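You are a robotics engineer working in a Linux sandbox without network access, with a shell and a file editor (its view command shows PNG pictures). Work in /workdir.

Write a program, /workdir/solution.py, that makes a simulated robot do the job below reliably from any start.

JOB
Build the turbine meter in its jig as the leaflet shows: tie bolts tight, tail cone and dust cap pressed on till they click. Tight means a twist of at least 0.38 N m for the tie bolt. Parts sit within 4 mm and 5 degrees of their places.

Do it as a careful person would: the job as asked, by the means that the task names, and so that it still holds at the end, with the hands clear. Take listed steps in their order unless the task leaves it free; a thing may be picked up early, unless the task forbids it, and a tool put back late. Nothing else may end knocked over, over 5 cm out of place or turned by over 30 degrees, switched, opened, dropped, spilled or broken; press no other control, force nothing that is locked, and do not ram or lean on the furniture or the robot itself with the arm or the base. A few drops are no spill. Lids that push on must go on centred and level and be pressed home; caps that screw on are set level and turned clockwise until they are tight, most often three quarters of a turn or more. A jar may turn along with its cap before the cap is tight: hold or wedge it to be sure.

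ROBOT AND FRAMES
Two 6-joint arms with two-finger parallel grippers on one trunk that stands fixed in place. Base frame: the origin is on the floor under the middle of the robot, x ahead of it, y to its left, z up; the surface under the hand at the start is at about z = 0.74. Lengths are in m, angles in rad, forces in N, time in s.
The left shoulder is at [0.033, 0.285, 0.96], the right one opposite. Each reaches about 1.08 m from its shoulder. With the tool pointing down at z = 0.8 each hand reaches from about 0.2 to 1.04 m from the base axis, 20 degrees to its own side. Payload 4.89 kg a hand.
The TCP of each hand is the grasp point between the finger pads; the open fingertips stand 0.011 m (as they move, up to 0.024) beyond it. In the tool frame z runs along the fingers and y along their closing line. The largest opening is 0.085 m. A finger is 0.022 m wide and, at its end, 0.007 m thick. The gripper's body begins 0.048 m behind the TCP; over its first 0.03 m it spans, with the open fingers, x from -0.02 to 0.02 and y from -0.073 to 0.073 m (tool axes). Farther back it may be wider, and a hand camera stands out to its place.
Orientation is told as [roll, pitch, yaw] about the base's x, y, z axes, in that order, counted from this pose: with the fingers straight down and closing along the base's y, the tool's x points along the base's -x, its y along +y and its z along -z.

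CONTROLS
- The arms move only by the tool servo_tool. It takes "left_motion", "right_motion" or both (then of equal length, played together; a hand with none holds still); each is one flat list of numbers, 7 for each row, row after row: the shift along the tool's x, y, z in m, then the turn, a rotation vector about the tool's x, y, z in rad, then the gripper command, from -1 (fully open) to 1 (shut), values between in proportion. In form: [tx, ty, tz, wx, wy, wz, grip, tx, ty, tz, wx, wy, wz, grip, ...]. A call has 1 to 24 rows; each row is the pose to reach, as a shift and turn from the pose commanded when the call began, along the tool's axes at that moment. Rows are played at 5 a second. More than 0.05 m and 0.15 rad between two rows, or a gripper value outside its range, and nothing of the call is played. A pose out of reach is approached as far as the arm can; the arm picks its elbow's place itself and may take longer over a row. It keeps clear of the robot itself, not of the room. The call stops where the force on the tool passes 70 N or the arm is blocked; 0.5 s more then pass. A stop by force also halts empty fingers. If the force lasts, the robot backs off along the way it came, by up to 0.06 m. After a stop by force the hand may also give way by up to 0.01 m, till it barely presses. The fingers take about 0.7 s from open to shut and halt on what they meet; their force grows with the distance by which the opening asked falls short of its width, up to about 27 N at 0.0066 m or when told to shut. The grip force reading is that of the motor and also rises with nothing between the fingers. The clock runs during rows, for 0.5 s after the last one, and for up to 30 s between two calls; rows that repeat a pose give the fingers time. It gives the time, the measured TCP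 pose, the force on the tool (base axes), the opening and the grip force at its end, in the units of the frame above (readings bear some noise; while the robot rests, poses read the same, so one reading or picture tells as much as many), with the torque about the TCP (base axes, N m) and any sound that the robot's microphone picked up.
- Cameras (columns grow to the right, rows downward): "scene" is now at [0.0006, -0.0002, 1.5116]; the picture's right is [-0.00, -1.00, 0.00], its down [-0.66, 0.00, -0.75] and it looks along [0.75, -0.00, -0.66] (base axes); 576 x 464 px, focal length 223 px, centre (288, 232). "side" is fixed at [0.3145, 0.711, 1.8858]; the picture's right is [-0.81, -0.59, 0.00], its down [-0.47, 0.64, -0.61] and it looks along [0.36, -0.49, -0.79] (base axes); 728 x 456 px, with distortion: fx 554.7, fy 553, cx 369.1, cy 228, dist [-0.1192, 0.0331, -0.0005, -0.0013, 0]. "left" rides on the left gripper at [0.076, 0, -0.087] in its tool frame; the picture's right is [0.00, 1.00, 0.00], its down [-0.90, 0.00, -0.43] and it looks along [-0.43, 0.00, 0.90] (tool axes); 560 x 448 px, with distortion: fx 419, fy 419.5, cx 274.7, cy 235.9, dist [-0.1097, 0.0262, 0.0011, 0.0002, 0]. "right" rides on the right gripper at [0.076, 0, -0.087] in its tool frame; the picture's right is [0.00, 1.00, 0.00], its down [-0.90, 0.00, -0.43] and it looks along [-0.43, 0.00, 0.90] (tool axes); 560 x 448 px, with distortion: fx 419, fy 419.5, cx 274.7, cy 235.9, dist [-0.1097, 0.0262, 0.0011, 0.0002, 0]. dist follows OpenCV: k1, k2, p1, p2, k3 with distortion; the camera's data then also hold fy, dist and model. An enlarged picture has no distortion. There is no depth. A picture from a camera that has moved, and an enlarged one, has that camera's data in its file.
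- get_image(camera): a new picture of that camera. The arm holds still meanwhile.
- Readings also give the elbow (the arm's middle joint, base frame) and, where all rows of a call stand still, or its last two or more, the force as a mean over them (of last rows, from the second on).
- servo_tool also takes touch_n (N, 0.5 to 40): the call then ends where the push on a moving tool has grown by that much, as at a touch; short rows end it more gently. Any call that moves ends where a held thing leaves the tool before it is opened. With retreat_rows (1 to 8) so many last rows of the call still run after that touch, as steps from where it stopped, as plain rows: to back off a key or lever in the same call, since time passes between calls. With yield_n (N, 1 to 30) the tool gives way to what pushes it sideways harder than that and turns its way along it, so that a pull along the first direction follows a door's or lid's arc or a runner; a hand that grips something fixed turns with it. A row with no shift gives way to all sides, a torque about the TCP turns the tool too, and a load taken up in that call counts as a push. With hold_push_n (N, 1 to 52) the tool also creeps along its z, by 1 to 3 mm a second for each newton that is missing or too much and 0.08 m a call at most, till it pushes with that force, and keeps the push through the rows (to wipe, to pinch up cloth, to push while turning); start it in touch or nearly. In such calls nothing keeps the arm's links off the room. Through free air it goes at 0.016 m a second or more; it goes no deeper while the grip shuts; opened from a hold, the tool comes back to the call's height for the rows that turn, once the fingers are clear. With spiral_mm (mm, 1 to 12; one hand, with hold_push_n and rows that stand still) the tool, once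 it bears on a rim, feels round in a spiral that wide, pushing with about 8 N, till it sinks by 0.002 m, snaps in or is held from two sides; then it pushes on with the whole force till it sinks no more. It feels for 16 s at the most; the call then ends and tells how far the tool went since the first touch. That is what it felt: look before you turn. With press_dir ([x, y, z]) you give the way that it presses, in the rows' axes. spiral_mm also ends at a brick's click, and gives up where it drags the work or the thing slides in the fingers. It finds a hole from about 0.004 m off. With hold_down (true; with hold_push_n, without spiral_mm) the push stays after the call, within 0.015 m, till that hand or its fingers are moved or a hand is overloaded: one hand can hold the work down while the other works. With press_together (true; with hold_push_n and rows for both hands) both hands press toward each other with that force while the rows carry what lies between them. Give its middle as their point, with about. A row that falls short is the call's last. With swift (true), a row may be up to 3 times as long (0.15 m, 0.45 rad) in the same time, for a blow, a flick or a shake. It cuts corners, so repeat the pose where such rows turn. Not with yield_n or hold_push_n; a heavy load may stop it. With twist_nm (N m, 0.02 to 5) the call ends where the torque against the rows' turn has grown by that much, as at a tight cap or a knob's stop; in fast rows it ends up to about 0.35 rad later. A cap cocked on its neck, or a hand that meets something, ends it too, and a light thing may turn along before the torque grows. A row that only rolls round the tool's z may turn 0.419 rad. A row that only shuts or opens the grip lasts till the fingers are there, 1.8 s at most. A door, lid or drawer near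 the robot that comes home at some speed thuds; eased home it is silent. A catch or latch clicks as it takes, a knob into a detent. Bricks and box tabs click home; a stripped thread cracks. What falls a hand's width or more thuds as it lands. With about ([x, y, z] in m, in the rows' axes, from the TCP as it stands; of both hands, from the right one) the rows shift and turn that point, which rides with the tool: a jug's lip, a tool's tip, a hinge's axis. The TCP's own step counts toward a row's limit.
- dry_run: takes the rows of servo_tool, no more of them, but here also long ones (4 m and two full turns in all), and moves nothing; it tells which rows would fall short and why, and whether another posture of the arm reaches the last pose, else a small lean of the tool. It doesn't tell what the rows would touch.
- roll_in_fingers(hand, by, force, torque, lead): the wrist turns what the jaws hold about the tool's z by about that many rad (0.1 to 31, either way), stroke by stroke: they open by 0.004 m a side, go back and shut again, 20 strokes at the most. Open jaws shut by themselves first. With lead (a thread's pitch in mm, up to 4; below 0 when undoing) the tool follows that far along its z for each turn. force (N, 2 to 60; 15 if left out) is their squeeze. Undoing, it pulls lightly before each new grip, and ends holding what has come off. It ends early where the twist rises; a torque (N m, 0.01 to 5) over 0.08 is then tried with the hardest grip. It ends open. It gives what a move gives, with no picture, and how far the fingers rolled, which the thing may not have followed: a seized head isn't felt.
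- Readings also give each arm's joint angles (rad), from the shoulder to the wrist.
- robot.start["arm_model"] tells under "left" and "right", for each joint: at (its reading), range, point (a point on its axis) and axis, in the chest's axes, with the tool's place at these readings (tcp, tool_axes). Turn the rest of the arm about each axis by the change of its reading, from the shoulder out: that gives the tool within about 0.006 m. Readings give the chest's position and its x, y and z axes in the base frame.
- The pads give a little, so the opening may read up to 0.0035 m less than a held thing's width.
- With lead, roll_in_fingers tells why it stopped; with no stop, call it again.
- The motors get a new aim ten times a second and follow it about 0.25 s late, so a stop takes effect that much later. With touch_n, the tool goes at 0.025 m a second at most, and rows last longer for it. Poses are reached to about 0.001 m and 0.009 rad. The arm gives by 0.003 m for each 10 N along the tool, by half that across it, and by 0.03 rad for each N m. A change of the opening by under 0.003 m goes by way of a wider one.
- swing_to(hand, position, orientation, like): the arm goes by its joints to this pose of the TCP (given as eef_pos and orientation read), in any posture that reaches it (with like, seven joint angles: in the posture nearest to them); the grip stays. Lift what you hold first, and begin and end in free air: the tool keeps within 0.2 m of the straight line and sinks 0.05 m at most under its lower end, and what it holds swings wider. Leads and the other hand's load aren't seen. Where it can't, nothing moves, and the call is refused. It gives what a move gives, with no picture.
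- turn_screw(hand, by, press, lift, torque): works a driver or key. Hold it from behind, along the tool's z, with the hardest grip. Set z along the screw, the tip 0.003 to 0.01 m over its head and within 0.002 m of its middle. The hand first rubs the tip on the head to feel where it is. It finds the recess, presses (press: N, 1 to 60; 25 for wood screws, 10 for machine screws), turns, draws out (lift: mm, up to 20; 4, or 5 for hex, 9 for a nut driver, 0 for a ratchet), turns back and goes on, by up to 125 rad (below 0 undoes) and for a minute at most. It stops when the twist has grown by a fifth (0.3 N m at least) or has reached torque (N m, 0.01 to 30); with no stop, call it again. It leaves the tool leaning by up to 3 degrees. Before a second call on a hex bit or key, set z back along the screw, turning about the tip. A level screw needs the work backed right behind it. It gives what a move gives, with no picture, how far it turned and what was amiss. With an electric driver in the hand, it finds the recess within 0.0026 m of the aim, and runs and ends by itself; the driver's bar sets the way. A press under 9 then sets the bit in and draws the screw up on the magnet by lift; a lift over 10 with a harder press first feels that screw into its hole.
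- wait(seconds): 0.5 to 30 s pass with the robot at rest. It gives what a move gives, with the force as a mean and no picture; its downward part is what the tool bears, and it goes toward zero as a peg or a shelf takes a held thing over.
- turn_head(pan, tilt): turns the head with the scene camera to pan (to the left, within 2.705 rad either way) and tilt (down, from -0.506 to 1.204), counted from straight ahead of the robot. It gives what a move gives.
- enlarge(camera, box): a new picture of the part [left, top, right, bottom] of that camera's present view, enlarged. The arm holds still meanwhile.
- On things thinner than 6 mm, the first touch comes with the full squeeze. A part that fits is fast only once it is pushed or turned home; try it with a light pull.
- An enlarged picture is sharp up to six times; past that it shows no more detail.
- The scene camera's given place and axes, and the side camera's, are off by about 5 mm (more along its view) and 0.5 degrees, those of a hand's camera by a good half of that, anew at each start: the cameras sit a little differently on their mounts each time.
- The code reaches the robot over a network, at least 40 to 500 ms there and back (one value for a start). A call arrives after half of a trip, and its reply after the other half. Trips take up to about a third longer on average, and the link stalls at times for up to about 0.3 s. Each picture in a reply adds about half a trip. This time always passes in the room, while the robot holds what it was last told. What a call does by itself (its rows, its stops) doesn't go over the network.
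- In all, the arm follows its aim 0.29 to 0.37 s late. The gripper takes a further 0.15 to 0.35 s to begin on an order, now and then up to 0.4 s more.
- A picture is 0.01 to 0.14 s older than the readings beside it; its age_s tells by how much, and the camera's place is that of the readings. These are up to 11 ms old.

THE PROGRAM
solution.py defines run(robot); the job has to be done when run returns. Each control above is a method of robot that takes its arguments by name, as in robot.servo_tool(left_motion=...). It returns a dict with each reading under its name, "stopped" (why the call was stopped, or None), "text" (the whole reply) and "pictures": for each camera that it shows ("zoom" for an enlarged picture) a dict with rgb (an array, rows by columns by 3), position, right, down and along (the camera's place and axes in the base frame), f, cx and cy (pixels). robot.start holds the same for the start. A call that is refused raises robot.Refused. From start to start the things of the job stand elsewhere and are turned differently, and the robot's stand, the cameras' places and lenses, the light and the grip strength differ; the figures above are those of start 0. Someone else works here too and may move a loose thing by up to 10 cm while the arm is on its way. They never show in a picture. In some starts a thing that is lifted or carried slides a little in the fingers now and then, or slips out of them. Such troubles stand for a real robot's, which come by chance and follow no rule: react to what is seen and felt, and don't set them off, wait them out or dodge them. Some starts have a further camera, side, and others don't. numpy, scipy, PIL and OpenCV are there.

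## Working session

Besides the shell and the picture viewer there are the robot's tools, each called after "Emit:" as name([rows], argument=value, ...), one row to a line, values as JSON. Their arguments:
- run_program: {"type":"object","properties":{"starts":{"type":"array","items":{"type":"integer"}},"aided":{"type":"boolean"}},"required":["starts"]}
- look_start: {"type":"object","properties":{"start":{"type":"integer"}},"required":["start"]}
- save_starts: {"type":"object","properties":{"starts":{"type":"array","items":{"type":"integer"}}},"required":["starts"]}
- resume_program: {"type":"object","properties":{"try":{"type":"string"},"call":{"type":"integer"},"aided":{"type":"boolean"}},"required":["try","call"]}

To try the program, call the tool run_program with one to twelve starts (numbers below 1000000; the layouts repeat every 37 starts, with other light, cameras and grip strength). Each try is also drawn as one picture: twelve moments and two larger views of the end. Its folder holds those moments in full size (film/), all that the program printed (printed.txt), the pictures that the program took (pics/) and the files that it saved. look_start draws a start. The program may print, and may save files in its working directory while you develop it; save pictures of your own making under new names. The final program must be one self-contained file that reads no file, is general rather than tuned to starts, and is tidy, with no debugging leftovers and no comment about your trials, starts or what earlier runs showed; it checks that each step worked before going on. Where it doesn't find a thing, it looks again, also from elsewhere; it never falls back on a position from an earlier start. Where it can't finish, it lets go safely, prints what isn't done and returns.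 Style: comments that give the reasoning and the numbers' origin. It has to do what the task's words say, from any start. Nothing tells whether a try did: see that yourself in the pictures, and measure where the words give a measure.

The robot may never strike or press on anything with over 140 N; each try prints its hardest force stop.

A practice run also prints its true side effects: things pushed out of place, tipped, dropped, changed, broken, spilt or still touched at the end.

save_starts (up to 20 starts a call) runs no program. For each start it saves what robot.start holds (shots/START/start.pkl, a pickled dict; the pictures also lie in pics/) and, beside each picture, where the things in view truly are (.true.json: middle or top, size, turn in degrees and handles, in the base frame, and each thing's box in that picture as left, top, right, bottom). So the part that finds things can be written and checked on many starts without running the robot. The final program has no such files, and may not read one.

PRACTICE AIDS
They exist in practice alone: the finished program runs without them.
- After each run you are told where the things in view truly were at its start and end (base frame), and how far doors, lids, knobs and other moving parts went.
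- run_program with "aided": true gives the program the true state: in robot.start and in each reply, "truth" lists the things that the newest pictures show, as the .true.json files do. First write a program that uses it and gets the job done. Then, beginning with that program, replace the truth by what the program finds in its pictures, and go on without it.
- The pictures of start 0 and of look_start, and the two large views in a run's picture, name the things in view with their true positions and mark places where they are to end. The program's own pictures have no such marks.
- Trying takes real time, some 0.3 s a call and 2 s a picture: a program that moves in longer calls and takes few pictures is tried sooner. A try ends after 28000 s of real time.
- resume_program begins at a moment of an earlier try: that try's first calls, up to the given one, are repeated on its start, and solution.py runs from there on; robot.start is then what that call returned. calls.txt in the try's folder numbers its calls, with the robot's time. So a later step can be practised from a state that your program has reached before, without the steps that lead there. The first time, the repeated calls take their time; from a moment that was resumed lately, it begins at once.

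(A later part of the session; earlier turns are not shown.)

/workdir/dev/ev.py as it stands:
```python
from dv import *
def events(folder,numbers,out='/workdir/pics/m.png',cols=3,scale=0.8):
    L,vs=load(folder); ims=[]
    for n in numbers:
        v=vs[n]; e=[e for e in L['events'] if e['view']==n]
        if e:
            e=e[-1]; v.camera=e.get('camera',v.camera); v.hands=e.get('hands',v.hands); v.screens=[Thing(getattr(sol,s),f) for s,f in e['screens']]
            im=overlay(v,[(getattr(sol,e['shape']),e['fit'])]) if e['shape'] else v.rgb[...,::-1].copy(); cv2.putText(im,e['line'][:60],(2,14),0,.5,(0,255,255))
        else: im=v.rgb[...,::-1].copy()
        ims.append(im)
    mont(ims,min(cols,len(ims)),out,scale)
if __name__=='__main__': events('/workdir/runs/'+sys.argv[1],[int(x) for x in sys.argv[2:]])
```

```bash
cd /workdir; echo ==23; awk '/STEP fit the rotor/,0' runs/020_start23/notes.txt | cut -c1-210 | grep -v "hold2\|examine2" | head -90
```

```text
==23
  414 STEP fit the rotor
  414 plan rotor right 44.00 [0.10 0.00] (744.1 -465.5 766.4 l0.0 y-15) (785.0 -44.5 860.4 l0.0 y15)
  421 locate rotor 1.00 (746.2 -467.5 740.2 l0.0 y0) 0.00 #46
  428 down [-0.47 -0.32 0.94] None
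  431 grip 29.60 [-0.60 -0.20 -0.10] 22.90
  438 hold rotor 0.93 [-0.77 -0.56 -0.99] [-0.09 -0.70 -0.03] #47
  443 aim [0.26 -0.10 -1.01] None
  449 push 6 [0.66 -0.50 0.89] [0.50 -0.20 0.80] stopped in row 24 (right hand): the force on the tool changed by as much as was asked
  453 check rotor 0.93 [-0.91 -0.53 1.72] 1.15 0.02 #48
  453 STEP fit the bearing
  463 examine bearing 0.24 (908.6 -99.8 755.3 l78.9 y-68) (919.4 -93.4 748.2 l0.0 y0) #49
  478 survey bearing 0.24 (951.9 46.6 744.2 l30.0 y0)
  495 examine bearing 0.81 (964.3 49.3 749.1 l85.8 y-91) (951.9 46.6 744.2 l30.0 y0) #59
  495 TROUBLE no grasp suits the bearing
  495 plan bearing left 30.00 [0.06 0.23] (957.0 49.4 767.7 l34.2 y-1) (816.7 -160.3 775.3 l34.2 y-1)
  518 locate bearing 0.62 (963.1 48.8 748.9 l87.5 y-91) 0.00 #61
  523 down [0.66 -0.59 0.01] None
  524 grip 15.20 [0.40 -0.50 -0.50] 22.50
  531 hold bearing 0.98 [-0.55 -0.25 1.28] [-0.01 2.20 -0.36] #62
  536 aim [-0.39 -0.66 -1.03] None
  538 push 6 [-0.29 -0.65 -0.39] [1.10 0.20 4.70] 
  543 check bearing 0.97 [0.39 -1.61 -0.50] 4.52 0.19 #63
  543 TROUBLE no grasp suits the bearing
  543 plan bearing left 30.00 [0.07 0.50] (804.4 -161.7 775.7 l34.2 y-1) (800.4 -165.7 766.1 l60.0 y-165)
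  558 locate bearing 0.92 (823.4 -162.0 756.5 l88.4 y-91) 0.00 #64
  563 down [0.88 -0.42 0.11] None
  564 grip 15.20 [-1.00 0.40 0.20] 23.30
  575 hold bearing 0.98 [-0.80 -0.38 1.06] [0.03 1.81 1.17] #65
  577 aim [2.49 -3.04 27.87] stopped in row 3 (left hand): the arm was blocked (forearm on something outside); the commanded pose is now the measured one
  581 push 6 [2.07 -4.10 20.58] [-0.70 -0.30 0.30] the left forearm leant on something, up to 67 N | hardest press of base, trunk or arm so far: 61 N | stops so far: 2 | stopped in row 17 (left hand): the arm w
  583 hold bearing 0.99 [-0.02 0.01 0.05] [-0.00 0.06 -0.10] #66
  588 aim [-0.19 -2.26 3.14] stopped in row 3 (left hand): the force on the tool changed by as much as was asked; the commanded pose now lies on the row's line, as far along as the tool got
  589 push 6 [-0.68 -2.03 5.16] [0.50 -0.30 1.00] the left forearm leant on something, up to 11 N | hardest press of base, trunk or arm so far: 61 N | stops so far: 2 | stopped in row 3 (left hand): the force o
  593 check bearing 1.00 [-2.39 -3.45 0.32] 0.47 0.00 #67
  593 plan bearing right 30.00 [0.12 0.10] (817.8 -163.7 774.0 l0.0 y15) (785.0 -44.5 874.0 l0.0 y15)
  608 locate bearing 1.00 (818.3 -163.7 748.3 l2.1 y-75) 0.00 #68
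  616 down [-0.26 -0.42 0.04] None
  617 grip 15.00 [-0.10 0.60 -0.70] 22.80
  622 hold bearing 0.95 [0.31 -0.63 -2.27] [-0.43 1.28 0.24] #69
  626 aim [-0.32 0.37 0.34] None
  630 push 6 [0.66 0.06 2.24] [-1.30 -0.60 1.80] hardest press of base, trunk or arm so far: 61 N | stops so far: 2 | stopped in row 16 (right hand): the force on the tool changed by as much as was asked
  633 hold bearing 0.97 [0.13 0.01 -0.16] [-0.13 0.09 0.08] #70
  638 aim [-0.35 0.04 -0.61] None
  642 push 6 [-0.02 -0.05 1.89] [0.30 0.00 5.30] hardest press of base, trunk or arm so far: 61 N | stops so far: 2
  658 spiral 1.00 [0.20 2.60 6.70] the right tool went since the first touch: [-0.0005, -0.0026, -0.0011] | hardest press of base, trunk or arm so far: 61 N | stops so far: 2
  663 check bearing 0.92 [-0.69 -1.86 2.42] 0.67 0.00 #71
  673 examine bearing 0.37 (785.2 -44.7 848.4 l0.8 y-75) (785.0 -44.5 848.2 l0.0 y-75) #72
  693 examine bearing 0.38 (779.3 -46.2 860.8 l66.8 y80) (785.2 -44.7 848.4 l0.8 y-75) #74
  714 examine bearing 0.52 (776.1 -42.2 830.2 l79.6 y56) (779.3 -46.2 860.8 l66.8 y80) #76
  733 examine bearing 0.00 (818.3 -163.7 748.3 l2.1 y-75) (818.3 -163.7 748.3 l2.1 y-75) #78
  749 gone clear housing [0.07]
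  749 survey clear housing 0.54 (691.5 -122.7 748.2 l0.0 y0)
  749 survey bearing 0.20 (937.5 188.7 748.2 l0.0 y0)
  770 examine bearing 0.30 (955.1 186.2 744.3 l80.2 y-89) (937.5 188.7 748.2 l0.0 y0) #88
  783 examine bearing 0.35 (948.4 185.2 742.1 l68.6 y81) (955.1 186.2 744.3 l80.2 y-89) #90
  796 examine bearing 0.21 (955.4 184.0 742.4 l82.0 y-107) (948.4 185.2 742.1 l68.6 y81) #92
  815 examine bearing 0.26 (680.9 -99.0 774.5 l78.4 y44) (662.2 -93.7 752.2 l0.0 y0) #94
  829 examine bearing 0.36 (692.6 -117.0 790.2 l65.8 y118) (680.9 -99.0 774.5 l78.4 y44) #96
  843 examine bearing 0.40 (712.1 -126.1 805.5 l81.4 y-74) (692.6 -117.0 790.2 l65.8 y118) #98
  856 examine bearing 0.00 (792.3 -6.4 755.3 l11.4 y-0) (792.1 -7.5 752.2 l0.0 y0) #100
  881 examine bearing 0.33 (663.0 -396.0 746.4 l87.5 y88) (664.8 -394.5 752.2 l0.0 y0) #102
  895 examine bearing 0.16 (662.2 -396.4 743.9 l82.1 y-91) (663.0 -396.0 746.4 l87.5 y88) #104
  909 examine bearing 0.10 (663.2 -395.8 739.5 l85.4 y-81) (663.0 -396.0 746.4 l87.5 y88) #106
  925 survey bearing 0.22 (938.3 203.6 748.2 l0.0 y0)
  943 examine bearing 0.22 (955.5 189.3 740.9 l85.4 y-95) (938.3 203.6 748.2 l0.0 y0) #116
  960 examine bearing 0.01 (805.6 -16.2 752.8 l6.2 y0) (804.6 -16.0 752.2 l0.0 y0) #118
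  982 examine bearing 0.12 (690.1 -114.9 745.7 l0.6 y-8) (689.5 -118.5 752.2 l0.0 y0) #120
  999 examine bearing 0.20 (838.0 -262.1 767.0 l41.6 y-8) (832.2 -264.2 752.2 l0.0 y0) #122
 1017 survey bearing 0.22 (941.3 253.4 748.2 l0.0 y0)
 1033 examine bearing 0.34 (956.1 262.2 743.7 l74.1 y-84) (941.3 253.4 748.2 l0.0 y0) #132
 1047 examine bearing 0.20 (940.8 267.1 758.3 l69.0 y-169) (956.1 262.2 743.7 l74.1 y-84) #134
 1061 examine bearing 0.13 (943.6 278.7 752.3 l70.6 y-19) (956.1 262.2 743.7 l74.1 y-84) #136
 1081 examine bearing 0.29 (829.3 -45.0 751.6 l22.5 y-177) (815.1 -23.9 752.2 l0.0 y0) #138
 1100 examine bearing 0.29 (841.1 -28.9 762.8 l86.9 y137) (829.3 -45.0 751.6 l22.5 y-177) #140
 1120 examine bearing 0.52 (828.0 -46.8 755.9 l20.9 y76) (829.3 -45.0 751.6 l22.5 y-177) #142
 1147 examine bearing -0.25 (880.0 348.1 744.2 l69.0 y44) (888.9 355.2 752.2 l0.0 y0) #144
 1166 examine bearing 0.24 (832.7 -267.0 782.8 l83.8 y-108) (825.6 -266.6 752.2 l0.0 y0) #146
 1185 survey bearing 0.21 (940.3 228.9 748.2 l0.0 y0)
 1202 examine bearing 0.16 (945.3 233.6 759.6 l87.8 y173) (940.3 228.9 748.2 l0.0 y0) #156
 1222 examine bearing 0.19 (681.5 -99.2 764.7 l68.7 y-147) (662.2 -93.2 752.2 l0.0 y0) #158
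 1240 examine bearing 0.34 (663.2 306.2 744.8 l85.6 y99) (662.5 302.9 752.2 l0.0 y0) #160
 1253 examine bearing 0.11 (664.0 307.7 743.5 l80.8 y79) (663.2 306.2 744.8 l85.6 y99) #162
 1266 examine bearing 0.21 (665.6 308.0 754.7 l89.1 y-175) (663.2 306.2 744.8 l85.6 y99) #164
 1284 examine bearing 0.43 (660.6 -374.5 754.7 l86.9 y102) (664.8 -394.5 752.2 l0.0 y0) #166
 1298 examine bearing 0.30 (664.3 -360.3 760.0 l75.1 y-11) (660.6 -374.5 754.7 l86.9 y102) #168
 1312 examine bearing 0.15 (653.1 -378.3 751.3 l71.3 y-88) (660.6 -374.5 754.7 l86.9 y102) #170
 1312 FAILED the bearing can't be found , in action |     note("STEP", what); step() |                         ~~~~^^ |   File "solution.py", line 2255, in stack_up |     self.fit(part, self.board @ pose((*plac
```

```bash
cd /workdir; echo ==15; grep -n "TROUBLE" runs/020_start15/notes.txt | cut -c1-150; tail -150 runs/020_start15/notes.txt | grep -v "hold2\|examine2\|tip2\|rectify" | cut -c1-170 | head -75; sed -n 200,206p runs/020_start23/calls.txt
```

```text
==15
79:  382 TROUBLE the shaft carrier slipped out of the fingers
584: 1973 TROUBLE the hex key slipped out of the fingers
 1744 tip key 0.61 [-0.04 0.02 0.14] #143
 1744 grip is [0.21 0.03 3.08] 0.79
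 1756 set [-0.11 0.56 -4.52]
 1760 run IN False 126.31 [0.86 -0.12 -4.63] [0.30 -0.10 6.70] 0.00
 1762 free -576.81 0.02 [0.50 -0.30 0.10] [0.70 -0.04 -4.68]
 1767 head bolt [-0.09 -0.29 0.21] (-22.6 37.0 141.1 l0.0 y0)
 1767 tip key 0.62 [-0.11 0.00 0.14] #145
 1767 grip is [0.21 0.03 2.95] 0.73
 1777 set [-0.25 -0.35 0.06]
 1781 run IN False 126.34 [0.99 0.15 -5.05] [0.10 0.30 4.00] 0.00
 1783 free -576.84 0.02 [1.80 0.40 0.10] [0.42 0.07 -4.56]
 1788 head bolt [-0.33 -0.05 -0.27] (-22.9 36.9 140.8 l0.0 y0)
 1788 tip key 0.64 [0.63 -0.05 0.26] #147
 1788 grip is [0.21 0.03 2.63] 1.10
 1799 set [-0.06 -0.10 0.45]
 1803 run IN False 126.23 [0.18 0.30 -4.73] [1.10 0.60 3.50] 0.00
 1805 free -576.73 0.02 [2.30 -0.30 -0.60] [0.37 0.47 -4.07]
 1810 head bolt [-0.08 -0.40 0.08] (-23.0 36.5 140.9 l0.0 y0)
 1810 tip key 0.67 [0.24 -0.02 0.38] #149
 1810 grip is [0.21 0.03 2.22] 1.25
 1822 set [0.11 0.16 -4.40]
 1826 run IN False 125.85 [0.68 0.88 -4.86] [1.50 -0.40 3.50] 0.00
 1828 free -576.35 0.01 [3.80 0.50 0.10] [0.66 0.72 -4.88]
 1833 head bolt [0.19 0.09 -0.11] (-22.8 36.6 140.8 l0.0 y0)
 1833 tip key 0.64 [0.20 0.07 -2.16] #151
 1833 grip is [0.21 0.03 4.37] 1.36
 1845 set [0.51 0.07 -4.50]
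 1849 run IN False 126.12 [0.51 0.87 -5.15] [0.50 -0.20 3.30] 0.00
 1851 free -576.62 -0.00 [0.50 1.50 0.10] [0.40 0.58 -5.12]
 1856 head bolt [-0.05 -0.21 -0.58] (-22.9 36.4 140.2 l0.0 y0)
 1856 tip key 0.66 [0.36 -0.07 -0.32] #153
 1856 grip is [0.21 0.03 4.66] 1.58
 1867 set [0.52 -0.44 0.08]
 1871 run out False 126.29 [0.74 0.30 -0.37] [0.40 -1.00 3.80] 0.00
 1876 head bolt [0.11 0.14 -0.12] (-22.7 36.6 140.1 l0.0 y0)
 1876 tip key 0.65 [0.44 0.12 0.10] #155
 1876 grip is [0.21 0.03 4.53] 1.84
 1886 set [-0.10 -0.88 0.27]
 1890 run out False 125.89 [-0.00 -0.62 -0.00] [0.40 -0.60 4.70] 0.00
 1894 head bolt [-0.06 0.05 0.00] (-22.8 36.6 140.1 l0.0 y0)
 1894 tip key 0.67 [0.10 0.05 -0.31] #157
 1894 grip is [0.21 0.03 4.83] 1.90
 1904 set [-0.17 -0.92 0.14]
 1909 run IN False 126.02 [-0.11 0.43 -5.18] [-1.10 -1.30 4.50] 0.00
 1911 free -576.52 -0.02 [0.30 1.90 0.20] [-0.54 -0.10 -5.32]
 1916 head bolt [-0.66 0.17 -0.22] (-22.8 36.8 139.9 l0.0 y0)
 1916 tip key 0.65 [-0.10 -0.11 -4.99] #159
 1916 grip is [0.21 0.03 9.82] 1.85
 1928 hold hex key 0.62 [-1.31 -1.20 -0.36] [0.51 -0.71 1.02] #161
 1936 aim [-0.49 0.55 0.06] None
 1942 push 6 [-0.01 -0.77 28.44] [0.40 0.00 -1.20] stopped in row 23 (right hand): the force on the tool changed by as much as was asked
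 1948 aim [0.30 -0.28 -0.27] None
 1950 push 6 [0.13 -0.02 54.53] [0.50 -0.30 0.20] stopped in row 6 (right hand): the force on the tool changed by as much as was asked
 1956 aim [0.38 0.05 -0.17] None
 1960 push 6 [0.34 -0.34 34.64] [-0.20 -0.60 -0.30] stopped in row 19 (right hand): the force on the tool changed by as much as was asked
 1964 hold hex key 0.70 [-0.44 -0.41 1.01] [0.27 -1.25 -0.22] #163
 1970 aim [0.28 -0.14 -0.28] None
 1973 push 6 [0.18 0.16 44.12] [0.20 -1.00 -0.20] stopped in row 12 (right hand): the held thing left the tool
 1973 TROUBLE the hex key slipped out of the fingers
 1990 examine hex key 0.44 (946.3 -385.8 754.4 l10.5 y99) (934.0 -375.4 748.5 l0.0 y105) #165
 2017 examine hex key 0.36 (944.7 -370.8 750.1 l7.2 y101) (946.3 -385.8 754.4 l10.5 y99) #167
 2045 examine hex key 0.36 (944.8 -384.2 752.4 l9.7 y100) (946.3 -385.8 754.4 l10.5 y99) #169
 2071 examine hex key 0.16 (791.3 -95.0 928.7 l81.1 y-68) (862.3 -58.5 891.8 l0.0 y-95) #171
 2132 examine hex key 0.16 (921.3 -401.2 766.4 l83.8 y-31) (925.7 -314.4 704.4 l0.0 y0) #181
 2160 examine hex key 0.24 (939.8 -68.7 804.2 l83.7 y87) (898.7 -53.5 704.4 l0.0 y0) #183
 2203 examine hex key 0.30 (935.2 -374.4 781.7 l3.2 y165) (970.6 -360.8 704.4 l0.0 y0) #185
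 2229 examine hex key 0.16 (934.1 -374.4 781.7 l3.8 y167) (935.2 -374.4 781.7 l3.2 y165) #187
 2256 examine hex key 0.20 (953.1 -367.9 750.7 l9.8 y148) (935.2 -374.4 781.7 l3.2 y165) #189
 2282 examine hex key 0.26 (750.0 -368.2 758.2 l83.0 y-179) (762.5 -444.1 704.4 l0.0 y0) #191
 2307 examine hex key 0.16 (754.1 -365.2 751.2 l81.0 y179) (750.0 -368.2 758.2 l83.0 y-179) #193
 2328 examine hex key 0.15 (751.6 -368.7 747.1 l89.5 y-8) (750.0 -368.2 758.2 l83.0 y-179) #195
 2371 examine hex key 0.06 (1037.4 -361.1 742.5 l84.7 y-83) (962.5 -374.9 704.4 l0.0 y0) #205
 2400 examine hex key 0.15 (947.3 -368.4 757.8 l83.0 y-179) (967.1 -401.1 704.4 l0.0 y0) #207
 2428 examine hex key 0.24 (839.8 -32.5 812.0 l87.5 y57) (900.0 -55.1 704.4 l0.0 y0) #209
 2471 examine hex key 0.18 (936.3 -407.6 750.7 l87.2 y174) (927.2 -315.4 704.4 l0.0 y0) #211
200 474.5 s servo_tool
201 478.3 s servo_tool
202 478.4 s enlarge
203 478.7 s enlarge
204 478.9 s enlarge
205 479.2 s enlarge
206 489.5 s servo_tool
```

View /workdir/runs/020_start15/film.png

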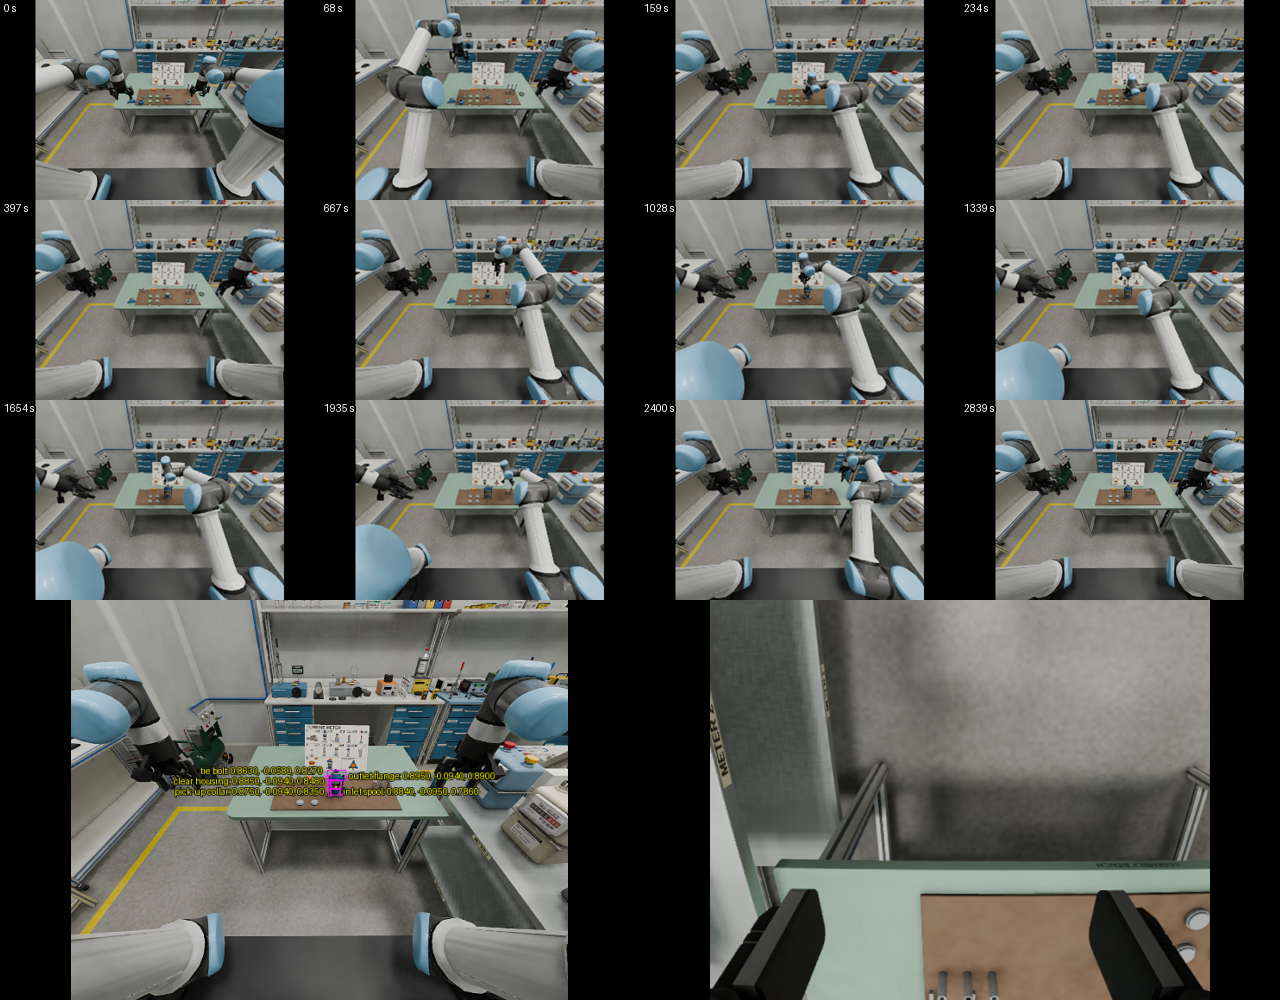

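```bash
cd /workdir; for f in runs/01[78]_start* runs/020_start*; do echo -n "$(basename $f): "; awk '/hold hex key/{k=1; printf "h%s ", $5} /check|STEP|stroke/{if(k&&/check/)printf "c%s | ", $5; k=0} k&&/ push /{gsub(/\]/,"",$6); printf "%s ", $6}' $f/notes.txt; echo; done | grep h0 | cut -c1-200; cd dev; export OMP_NUM_THREADS=1 OPENBLAS_NUM_THREADS=1; python3 ev.py 020_start21 63 67 71 69 74 75; cp ../pics/m.png ../pics/m1.png; python3 ev.py 020_start37 0 3
```

```text
017_start0: h0.81 0.43 c0.96 | h0.87 0.58 c0.86 | h0.14 h0.16 h0.29 h0.29 
017_start1: h0.54 -0.31 c0.77 | h0.64 h0.73 0.76 c0.80 | h0.81 54.54 h0.75 0.46 c0.78 | 
017_start11: h0.57 55.15 h0.64 2.97 c0.95 | h0.67 15.69 h0.69 0.94 c0.84 | h0.66 0.45 c0.83 | h0.72 h0.68 55.16 h0.69 0.27 c0.80 | h0.62 54.79 h0.69 54.51 h0.69 0.55 c0.87 | h0.21 h0.64 -0.48 c0.92 | 
017_start2: h0.77 0.45 c0.96 | h0.69 0.59 c0.85 | h0.65 0.28 c0.85 | 
017_start3: h0.75 55.29 h0.75 54.23 h0.79 7.70 h0.77 55.07 h0.82 0.08 c0.95 | 
017_start4: h0.81 54.32 h0.75 0.21 c0.94 | h0.81 7.75 h0.77 0.60 c0.81 | h0.78 5.52 h0.76 4.96 h0.81 0.42 c0.82 | 
017_start5: h0.89 0.55 c0.96 | h0.76 -0.13 c0.92 | 
017_start6: h0.78 0.89 c0.93 | 
017_start7: h0.57 0.74 c0.84 | h0.62 0.70 c0.81 | h0.66 0.84 c0.85 | h0.66 1.09 c0.75 | h0.67 1.09 c0.79 | h0.46 0.72 c0.82 | h0.63 1.01 c0.78 | h0.68 0.88 c0.77 | h0.64 0.64 c0.77 | h0.65 1.05 c0.69 
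017_start9: h0.80 0.44 c0.94 | h0.84 h0.87 53.94 h0.84 0.30 c0.79 | h0.85 h0.85 0.56 c0.80 | h0.86 0.22 c0.68 | h0.82 55.49 h0.86 0.45 c0.85 | h0.86 0.60 c0.85 | h0.87 54.82 h0.86 0.42 c0.79 | h0.86 0
018_start12: h0.86 14.44 c0.82 | h0.73 0.74 c0.83 | h0.70 54.48 54.68 54.09 h0.69 54.72 15.82 c0.79 | h0.71 -0.07 c0.90 | 
018_start16: h0.73 0.51 c0.93 | h0.69 0.79 c0.80 | h0.69 0.87 c0.79 | h0.47 -0.60 c0.94 | 
018_start18: h0.85 0.14 c0.94 | h0.88 0.57 c0.83 | h0.86 54.41 0.53 c0.82 | h0.37 h0.77 0.18 c0.94 | 
018_start20: h0.60 54.18 3.19 c0.95 | h0.67 54.63 54.45 54.54 h0.61 55.83 16.13 c0.83 | h0.64 0.96 c0.80 | h0.33 h0.22 h0.58 -0.51 c0.95 | 
018_start21: h0.77 0.50 c0.94 | h0.83 0.89 c0.84 | h0.84 0.57 c0.86 | h0.77 54.79 0.51 c0.86 | h0.73 4.34 c0.86 | h0.44 h0.38 h0.33 h0.26 
018_start22: h0.69 0.36 c0.94 | h0.70 4.13 c0.82 | h0.70 11.99 c0.89 | h0.34 h0.72 0.25 c0.93 | 
020_start13: h0.63 0.98 c0.93 | h0.50 54.83 1.01 c0.84 | h0.62 1.20 c0.82 | h0.64 0.88 c0.81 | h0.28 h0.63 h0.60 -1.10 c0.67 | 
020_start15: h0.67 55.60 0.60 c0.73 | h0.64 3.83 c0.85 | h0.62 28.44 54.53 34.64 h0.70 44.12 
020_start17: h0.61 35.17 55.39 55.26 h0.62 0.89 c0.87 | h0.64 13.80 c0.83 | h0.66 1.90 c0.89 | h0.31 h0.47 0.02 c0.94 | 
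020_start19: h0.57 -0.52 c0.90 | h0.79 54.62 0.36 c0.96 | h0.75 0.80 c0.81 | h0.82 0.48 c0.84 | h0.79 0.36 c0.82 | h0.44 0.14 c0.96 | 
020_start38: h0.91 0.48 c0.95 | h0.84 -0.97 c0.96 | h0.85 7.30 c0.96 | h0.89 55.36 1.07 c0.87 | h0.89 0.58 c0.87 | h0.91 0.57 c0.90 | h0.90 0.35 c0.89 | h0.77 -0.18 c0.87 | 
020_start40: h0.61 54.52 0.28 c0.94 | h0.55 h0.52 0.07 c0.98 | h0.48 9.16 c0.88 | h0.66 12.47 c0.88 | h0.55 0.56 c0.97 | 
020_start45: h0.65 0.65 c0.95 | h0.71 0.78 c0.82 | h0.59 0.47 c0.80 | h0.70 0.50 c0.97 | 
020_start59: h0.64 55.90 55.90 54.55 h0.69 55.52 9.72 c0.93 | h0.71 16.74 c0.83 | h0.73 3.77 c0.79 | h0.67 3.76 c0.87 | h0.35 h0.59 -0.58 c0.93 | 
```

View /workdir/pics/m1.png

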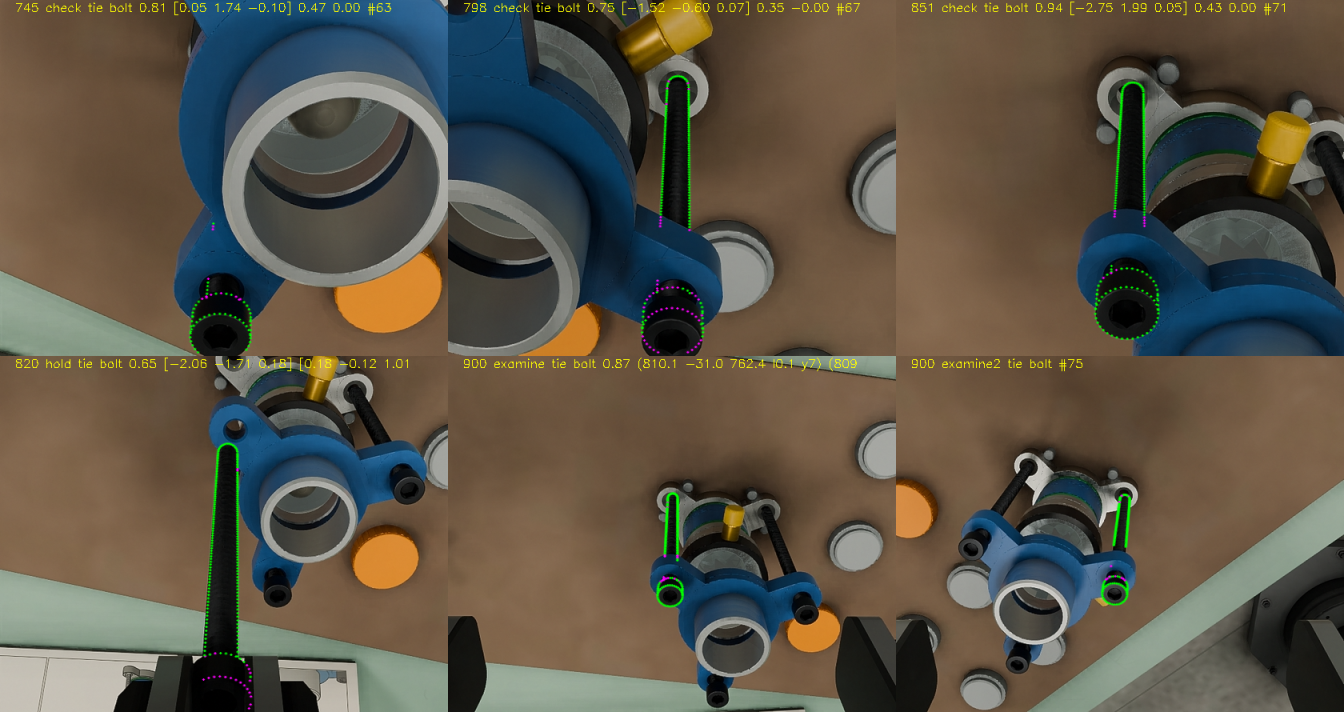

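View /workdir/pics/m.png

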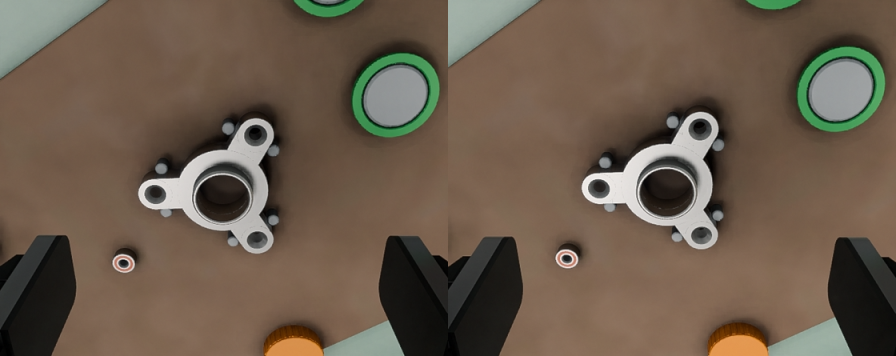

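```bash
cd /workdir; ls; wc -l src/*.py; cat /tmp/ed.py; cat dev/build.sh; cat dev/log.py; cat dev/t8.py; cat dev/common.py
```

```text
dev
pics
runs
shots
solution.py
src
start0
   122 src/a_head.py
   220 src/b_shapes.py
   258 src/c_vision.py
   225 src/d_hand.py
   121 src/e_board.py
   352 src/e_parts.py
   388 src/f_bench.py
   277 src/g_hands.py
   251 src/h_key.py
    91 src/i_job.py
  2305 total
import sys
def sub(f, a, b, n=1):
    p='/workdir/src/'+f; s=open(p).read()
    assert s.count(a)==n, (f, a, s.count(a))
    open(p,'w').write(s.replace(a,b))
#!/bin/bash
# build.sh [tail.py]: the clean program goes to dev/sol.py; solution.py gets it plus a development tail
cd /workdir; cat src/*.py > dev/sol.py; cat dev/sol.py $@ > solution.py


# ---- development aids
import pickle, time
np.set_printoptions(suppress=True, precision=2, linewidth=200)
LOG = {"views": [], "events": [], "moves": [], "lines": []}
STATE = {}
SHAPE_NAMES = {id(v): k for k, v in list(globals().items()) if isinstance(v, Shape)}
_look, _take = Arm.look, Arm.take
def _logged_look(self, *a, **k):
    v = _look(self, *a, **k)
    LOG["views"].append(dict(side=self.side, jpg=cv2.imencode(".png", v.rgb[..., ::-1])[1], f=v.f, centre=v.centre, tool=v.tool,
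                             opening=v.opening, mount=self.mount, clock=self.reply["clock"]))
    v.number = len(LOG["views"]) - 1
    return v
def _logged_take(self, reply, *a, **k):
    _take(self, reply, *a, **k)
    STATE["clock"] = reply["clock"]
    LOG["moves"].append(dict(side=self.side, goal=a[0] if a else None, tool=self.tool, joints=self.read("joint angles"), force=self.force,
                             moment=self.read("moment"), opening=self.opening, text=reply["text"], clock=reply["clock"], stopped=reply["stopped"]))
Arm.look, Arm.take = _logged_look, _logged_take
def _fmt(x):
    if isinstance(x, np.ndarray) and x.shape == (4, 4):
        up = x if x[2, 2] > 0 else x @ pose(axes=TOOL_DOWN)
        return "(%.1f %.1f %.1f l%.1f y%.0f)" % (*x[:3, 3] * 1000, lean_of(up) / DEG, yaw_of(up) / DEG)
    if isinstance(x, np.ndarray) and x.ndim == 0:
        x = float(x)
    if isinstance(x, (np.ndarray, tuple, list)):
        return "[" + " ".join(_fmt(y) for y in x) + "]"
    if isinstance(x, (float, np.floating)):
        return "%.2f" % x
    return str(x).replace("\n", " | ")
def note(*a, view=None, shape=None, fit=None, guess=None):
    if a[0] == "#": return
    line = "%5.0f " % STATE.get("clock", 0) + " ".join(_fmt(x) for x in a)
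    if view is not None:
        line += " #%d" % view.number
        LOG["events"].append(dict(camera=view.camera, hands=view.hands, what=a[0], name=a[1], view=view.number, shape=SHAPE_NAMES.get(id(shape)), fit=fit, line=line, guess=guess,
                                  screens=[(SHAPE_NAMES[id(t.shape)], t.frame) for t in view.screens]))
    LOG["lines"].append(line)
def save_log(job=None):
    if job is not None and job.board is not None:
        LOG["board"] = job.board
        LOG["mounts"] = {a.side: a.mount for a in job.arms}
    pickle.dump(LOG, open("log.pkl", "wb"))
    open("notes.txt", "w").write("\n".join(LOG["lines"]) + "\n")

class Counting:
    """Counts the calls, so that snapshots can be matched with calls.txt."""
    def __init__(self, robot, count=0): self._robot, self.count = robot, count
    def __getattr__(self, name):
        thing = getattr(self._robot, name)
        if name in ("start", "Refused"): return thing
        def call(**k):
            self.count += 1
            return thing(**k)
        return call
def brief(reply):
    return " | ".join(l.split("; the commanded")[0] for l in reply["text"].split("\n") if l.strip() and not any(w in l for w in ("joints allow", "eef_pos", "orientation:", "elbow", "joint angles", "chest", "head pan", "clock", "grip_width", "grasp_force", "wrist_force", "_moment", "mean force")))

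def run(robot):
    robot = Limited(robot); robot.limit = 3900
    job = Job(robot)
    def action():
        try:
            for what, step in job.steps():
                note("STEP", what); step()
        except (Stuck, Trouble) as e:
            note("FAILED", e, traceback.format_exc()[-700:])
            builtins.print("FAILED", what, str(e)[:70])
        job.withdraw()
    guarded(job, action)

STARTS = {0.5278: 0, 0.5741: 1, 0.5431: 2, 0.5586: 3, 0.5105: 4, 0.6767: 5, 0.5511: 6, 0.6919: 7, 0.6179: 8, 0.6212: 9, 0.664: 10, 0.6204: 11}
def which(robot):
    x = robot.start["left_eef_pos"][0]
    return STARTS[min(STARTS, key=lambda k: abs(k - x))]
class Timeout(Exception): pass
class Limited(Counting):
    limit = 1e9
    def __getattr__(self, name):
        if STATE.get("clock", 0) > self.limit and name not in ("start", "Refused"): raise Timeout("time")
        return Counting.__getattr__(self, name)
def print(*a):
    pass
import builtins, traceback
def guarded(job, action):
    try:
        action()
        builtins.print("done", int(STATE.get("clock", 0)))
    except Exception as e:
        note("END", traceback.format_exc()[-900:])
        builtins.print(type(e).__name__, str(e)[:80], int(STATE.get("clock", 0)))
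    finally:
        save_log(job)

DROPS = {}
_pick = Hands.pick
def _dropping_pick(self, part, goal, stances=None):
    grasp = _pick(self, part, goal, stances)
    if DROPS.get(part.name) and DROPS[part.name][0] is None:
        DROPS[part.name].pop(0)
    elif DROPS.get(part.name):
        arm = grasp.arm
        shift, tilt = DROPS[part.name].pop(0)
        goal = shifted(arm.aim, self.board[:3, :3] @ (np.array(shift) * MM))
        goal = max((nudged(goal, np.r_[0, 0, 0, goal[:3, 1] * each * DEG], goal[:3, 3]) for each in ([tilt, -tilt] if tilt > 30 else [tilt])), key=lambda g: min(arm.posture(g)[0], 0.01) + 0.001 * g[2, 0])
        self.travel(arm, goal, below=max(0.025, np.linalg.norm(grasp.hold[:3, 3]))); arm.grip(part.width + 5 * MM); arm.grip(0)
        note("FORCED DROP", part.name)
        self.mind(arm, part)
    return grasp
Hands.pick = _dropping_pick

def bare_bolt(job, angle, strokes=2):
    """Set a bolt in the bare base and start it by the fingers."""
    bolt = job.part("tie bolt")
    frame = job.board @ pose(about_z(angle) @ [BOLT_CIRCLE, 0, BOLT_START])
    goal = job.goal(bolt, turns(frame), job.stack, 3 * MM)
    stances = [(0, bolt.grasp(y * DEG, 24 * DEG)) for y in range(0, 360, 15)]
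    grasp = job.bring(job.pick(bolt, goal, stances), bolt, goal)
    job.aim(grasp, goal)
    note("sunk", job.sink(grasp, bolt, goal, False))
    arm, hold, _, seat = grasp
    ok = lambda a: arm.strain(spun(seat, a) @ hold, UP * 0.01) < 1.2
    first = last = now = 0.0
    while first < 1.5 and ok(first + 0.1): first += 0.1
    while last > -1.5 and ok(last - 0.1): last -= 0.1
    for k in range(strokes):
        base = shifted(seat, UP * ((arm.tool @ inverse(hold))[2, 3] - seat[2, 3]))
        arm.aim = spun(base, now) @ hold
        arm.press([spun(base, a) @ hold for a in np.linspace(now, last, 2 + int((now - last) / 0.12))[1:]], 3)
        note("finger", (inverse(job.board) @ arm.tool @ inverse(hold)), arm.force)
        if k == strokes - 1: break
        arm.aim = arm.tool
        arm.grip(0.021)
        base = shifted(seat, UP * ((arm.tool @ inverse(hold))[2, 3] - seat[2, 3]))
        arm.play([spun(base, a) @ hold for a in np.linspace(last, first, 2 + int((first - last) / 0.12))[1:]])
        arm.steer(spun(base, first) @ hold)
        arm.grip(0)
        now = first
    seat = shifted(seat, UP * ((arm.tool @ inverse(hold))[2, 3] - seat[2, 3]))
    arm.aim = arm.tool
    arm.grip(0.021)
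    arm.move(shifted(arm.aim, UP * RETREAT))
    job.check(arm, bolt, seat, 4 * MM)
    if bolt.frame is None: bolt.frame = seat
    job.loose.remove(bolt); job.stack.append(bolt)
    return bolt
```

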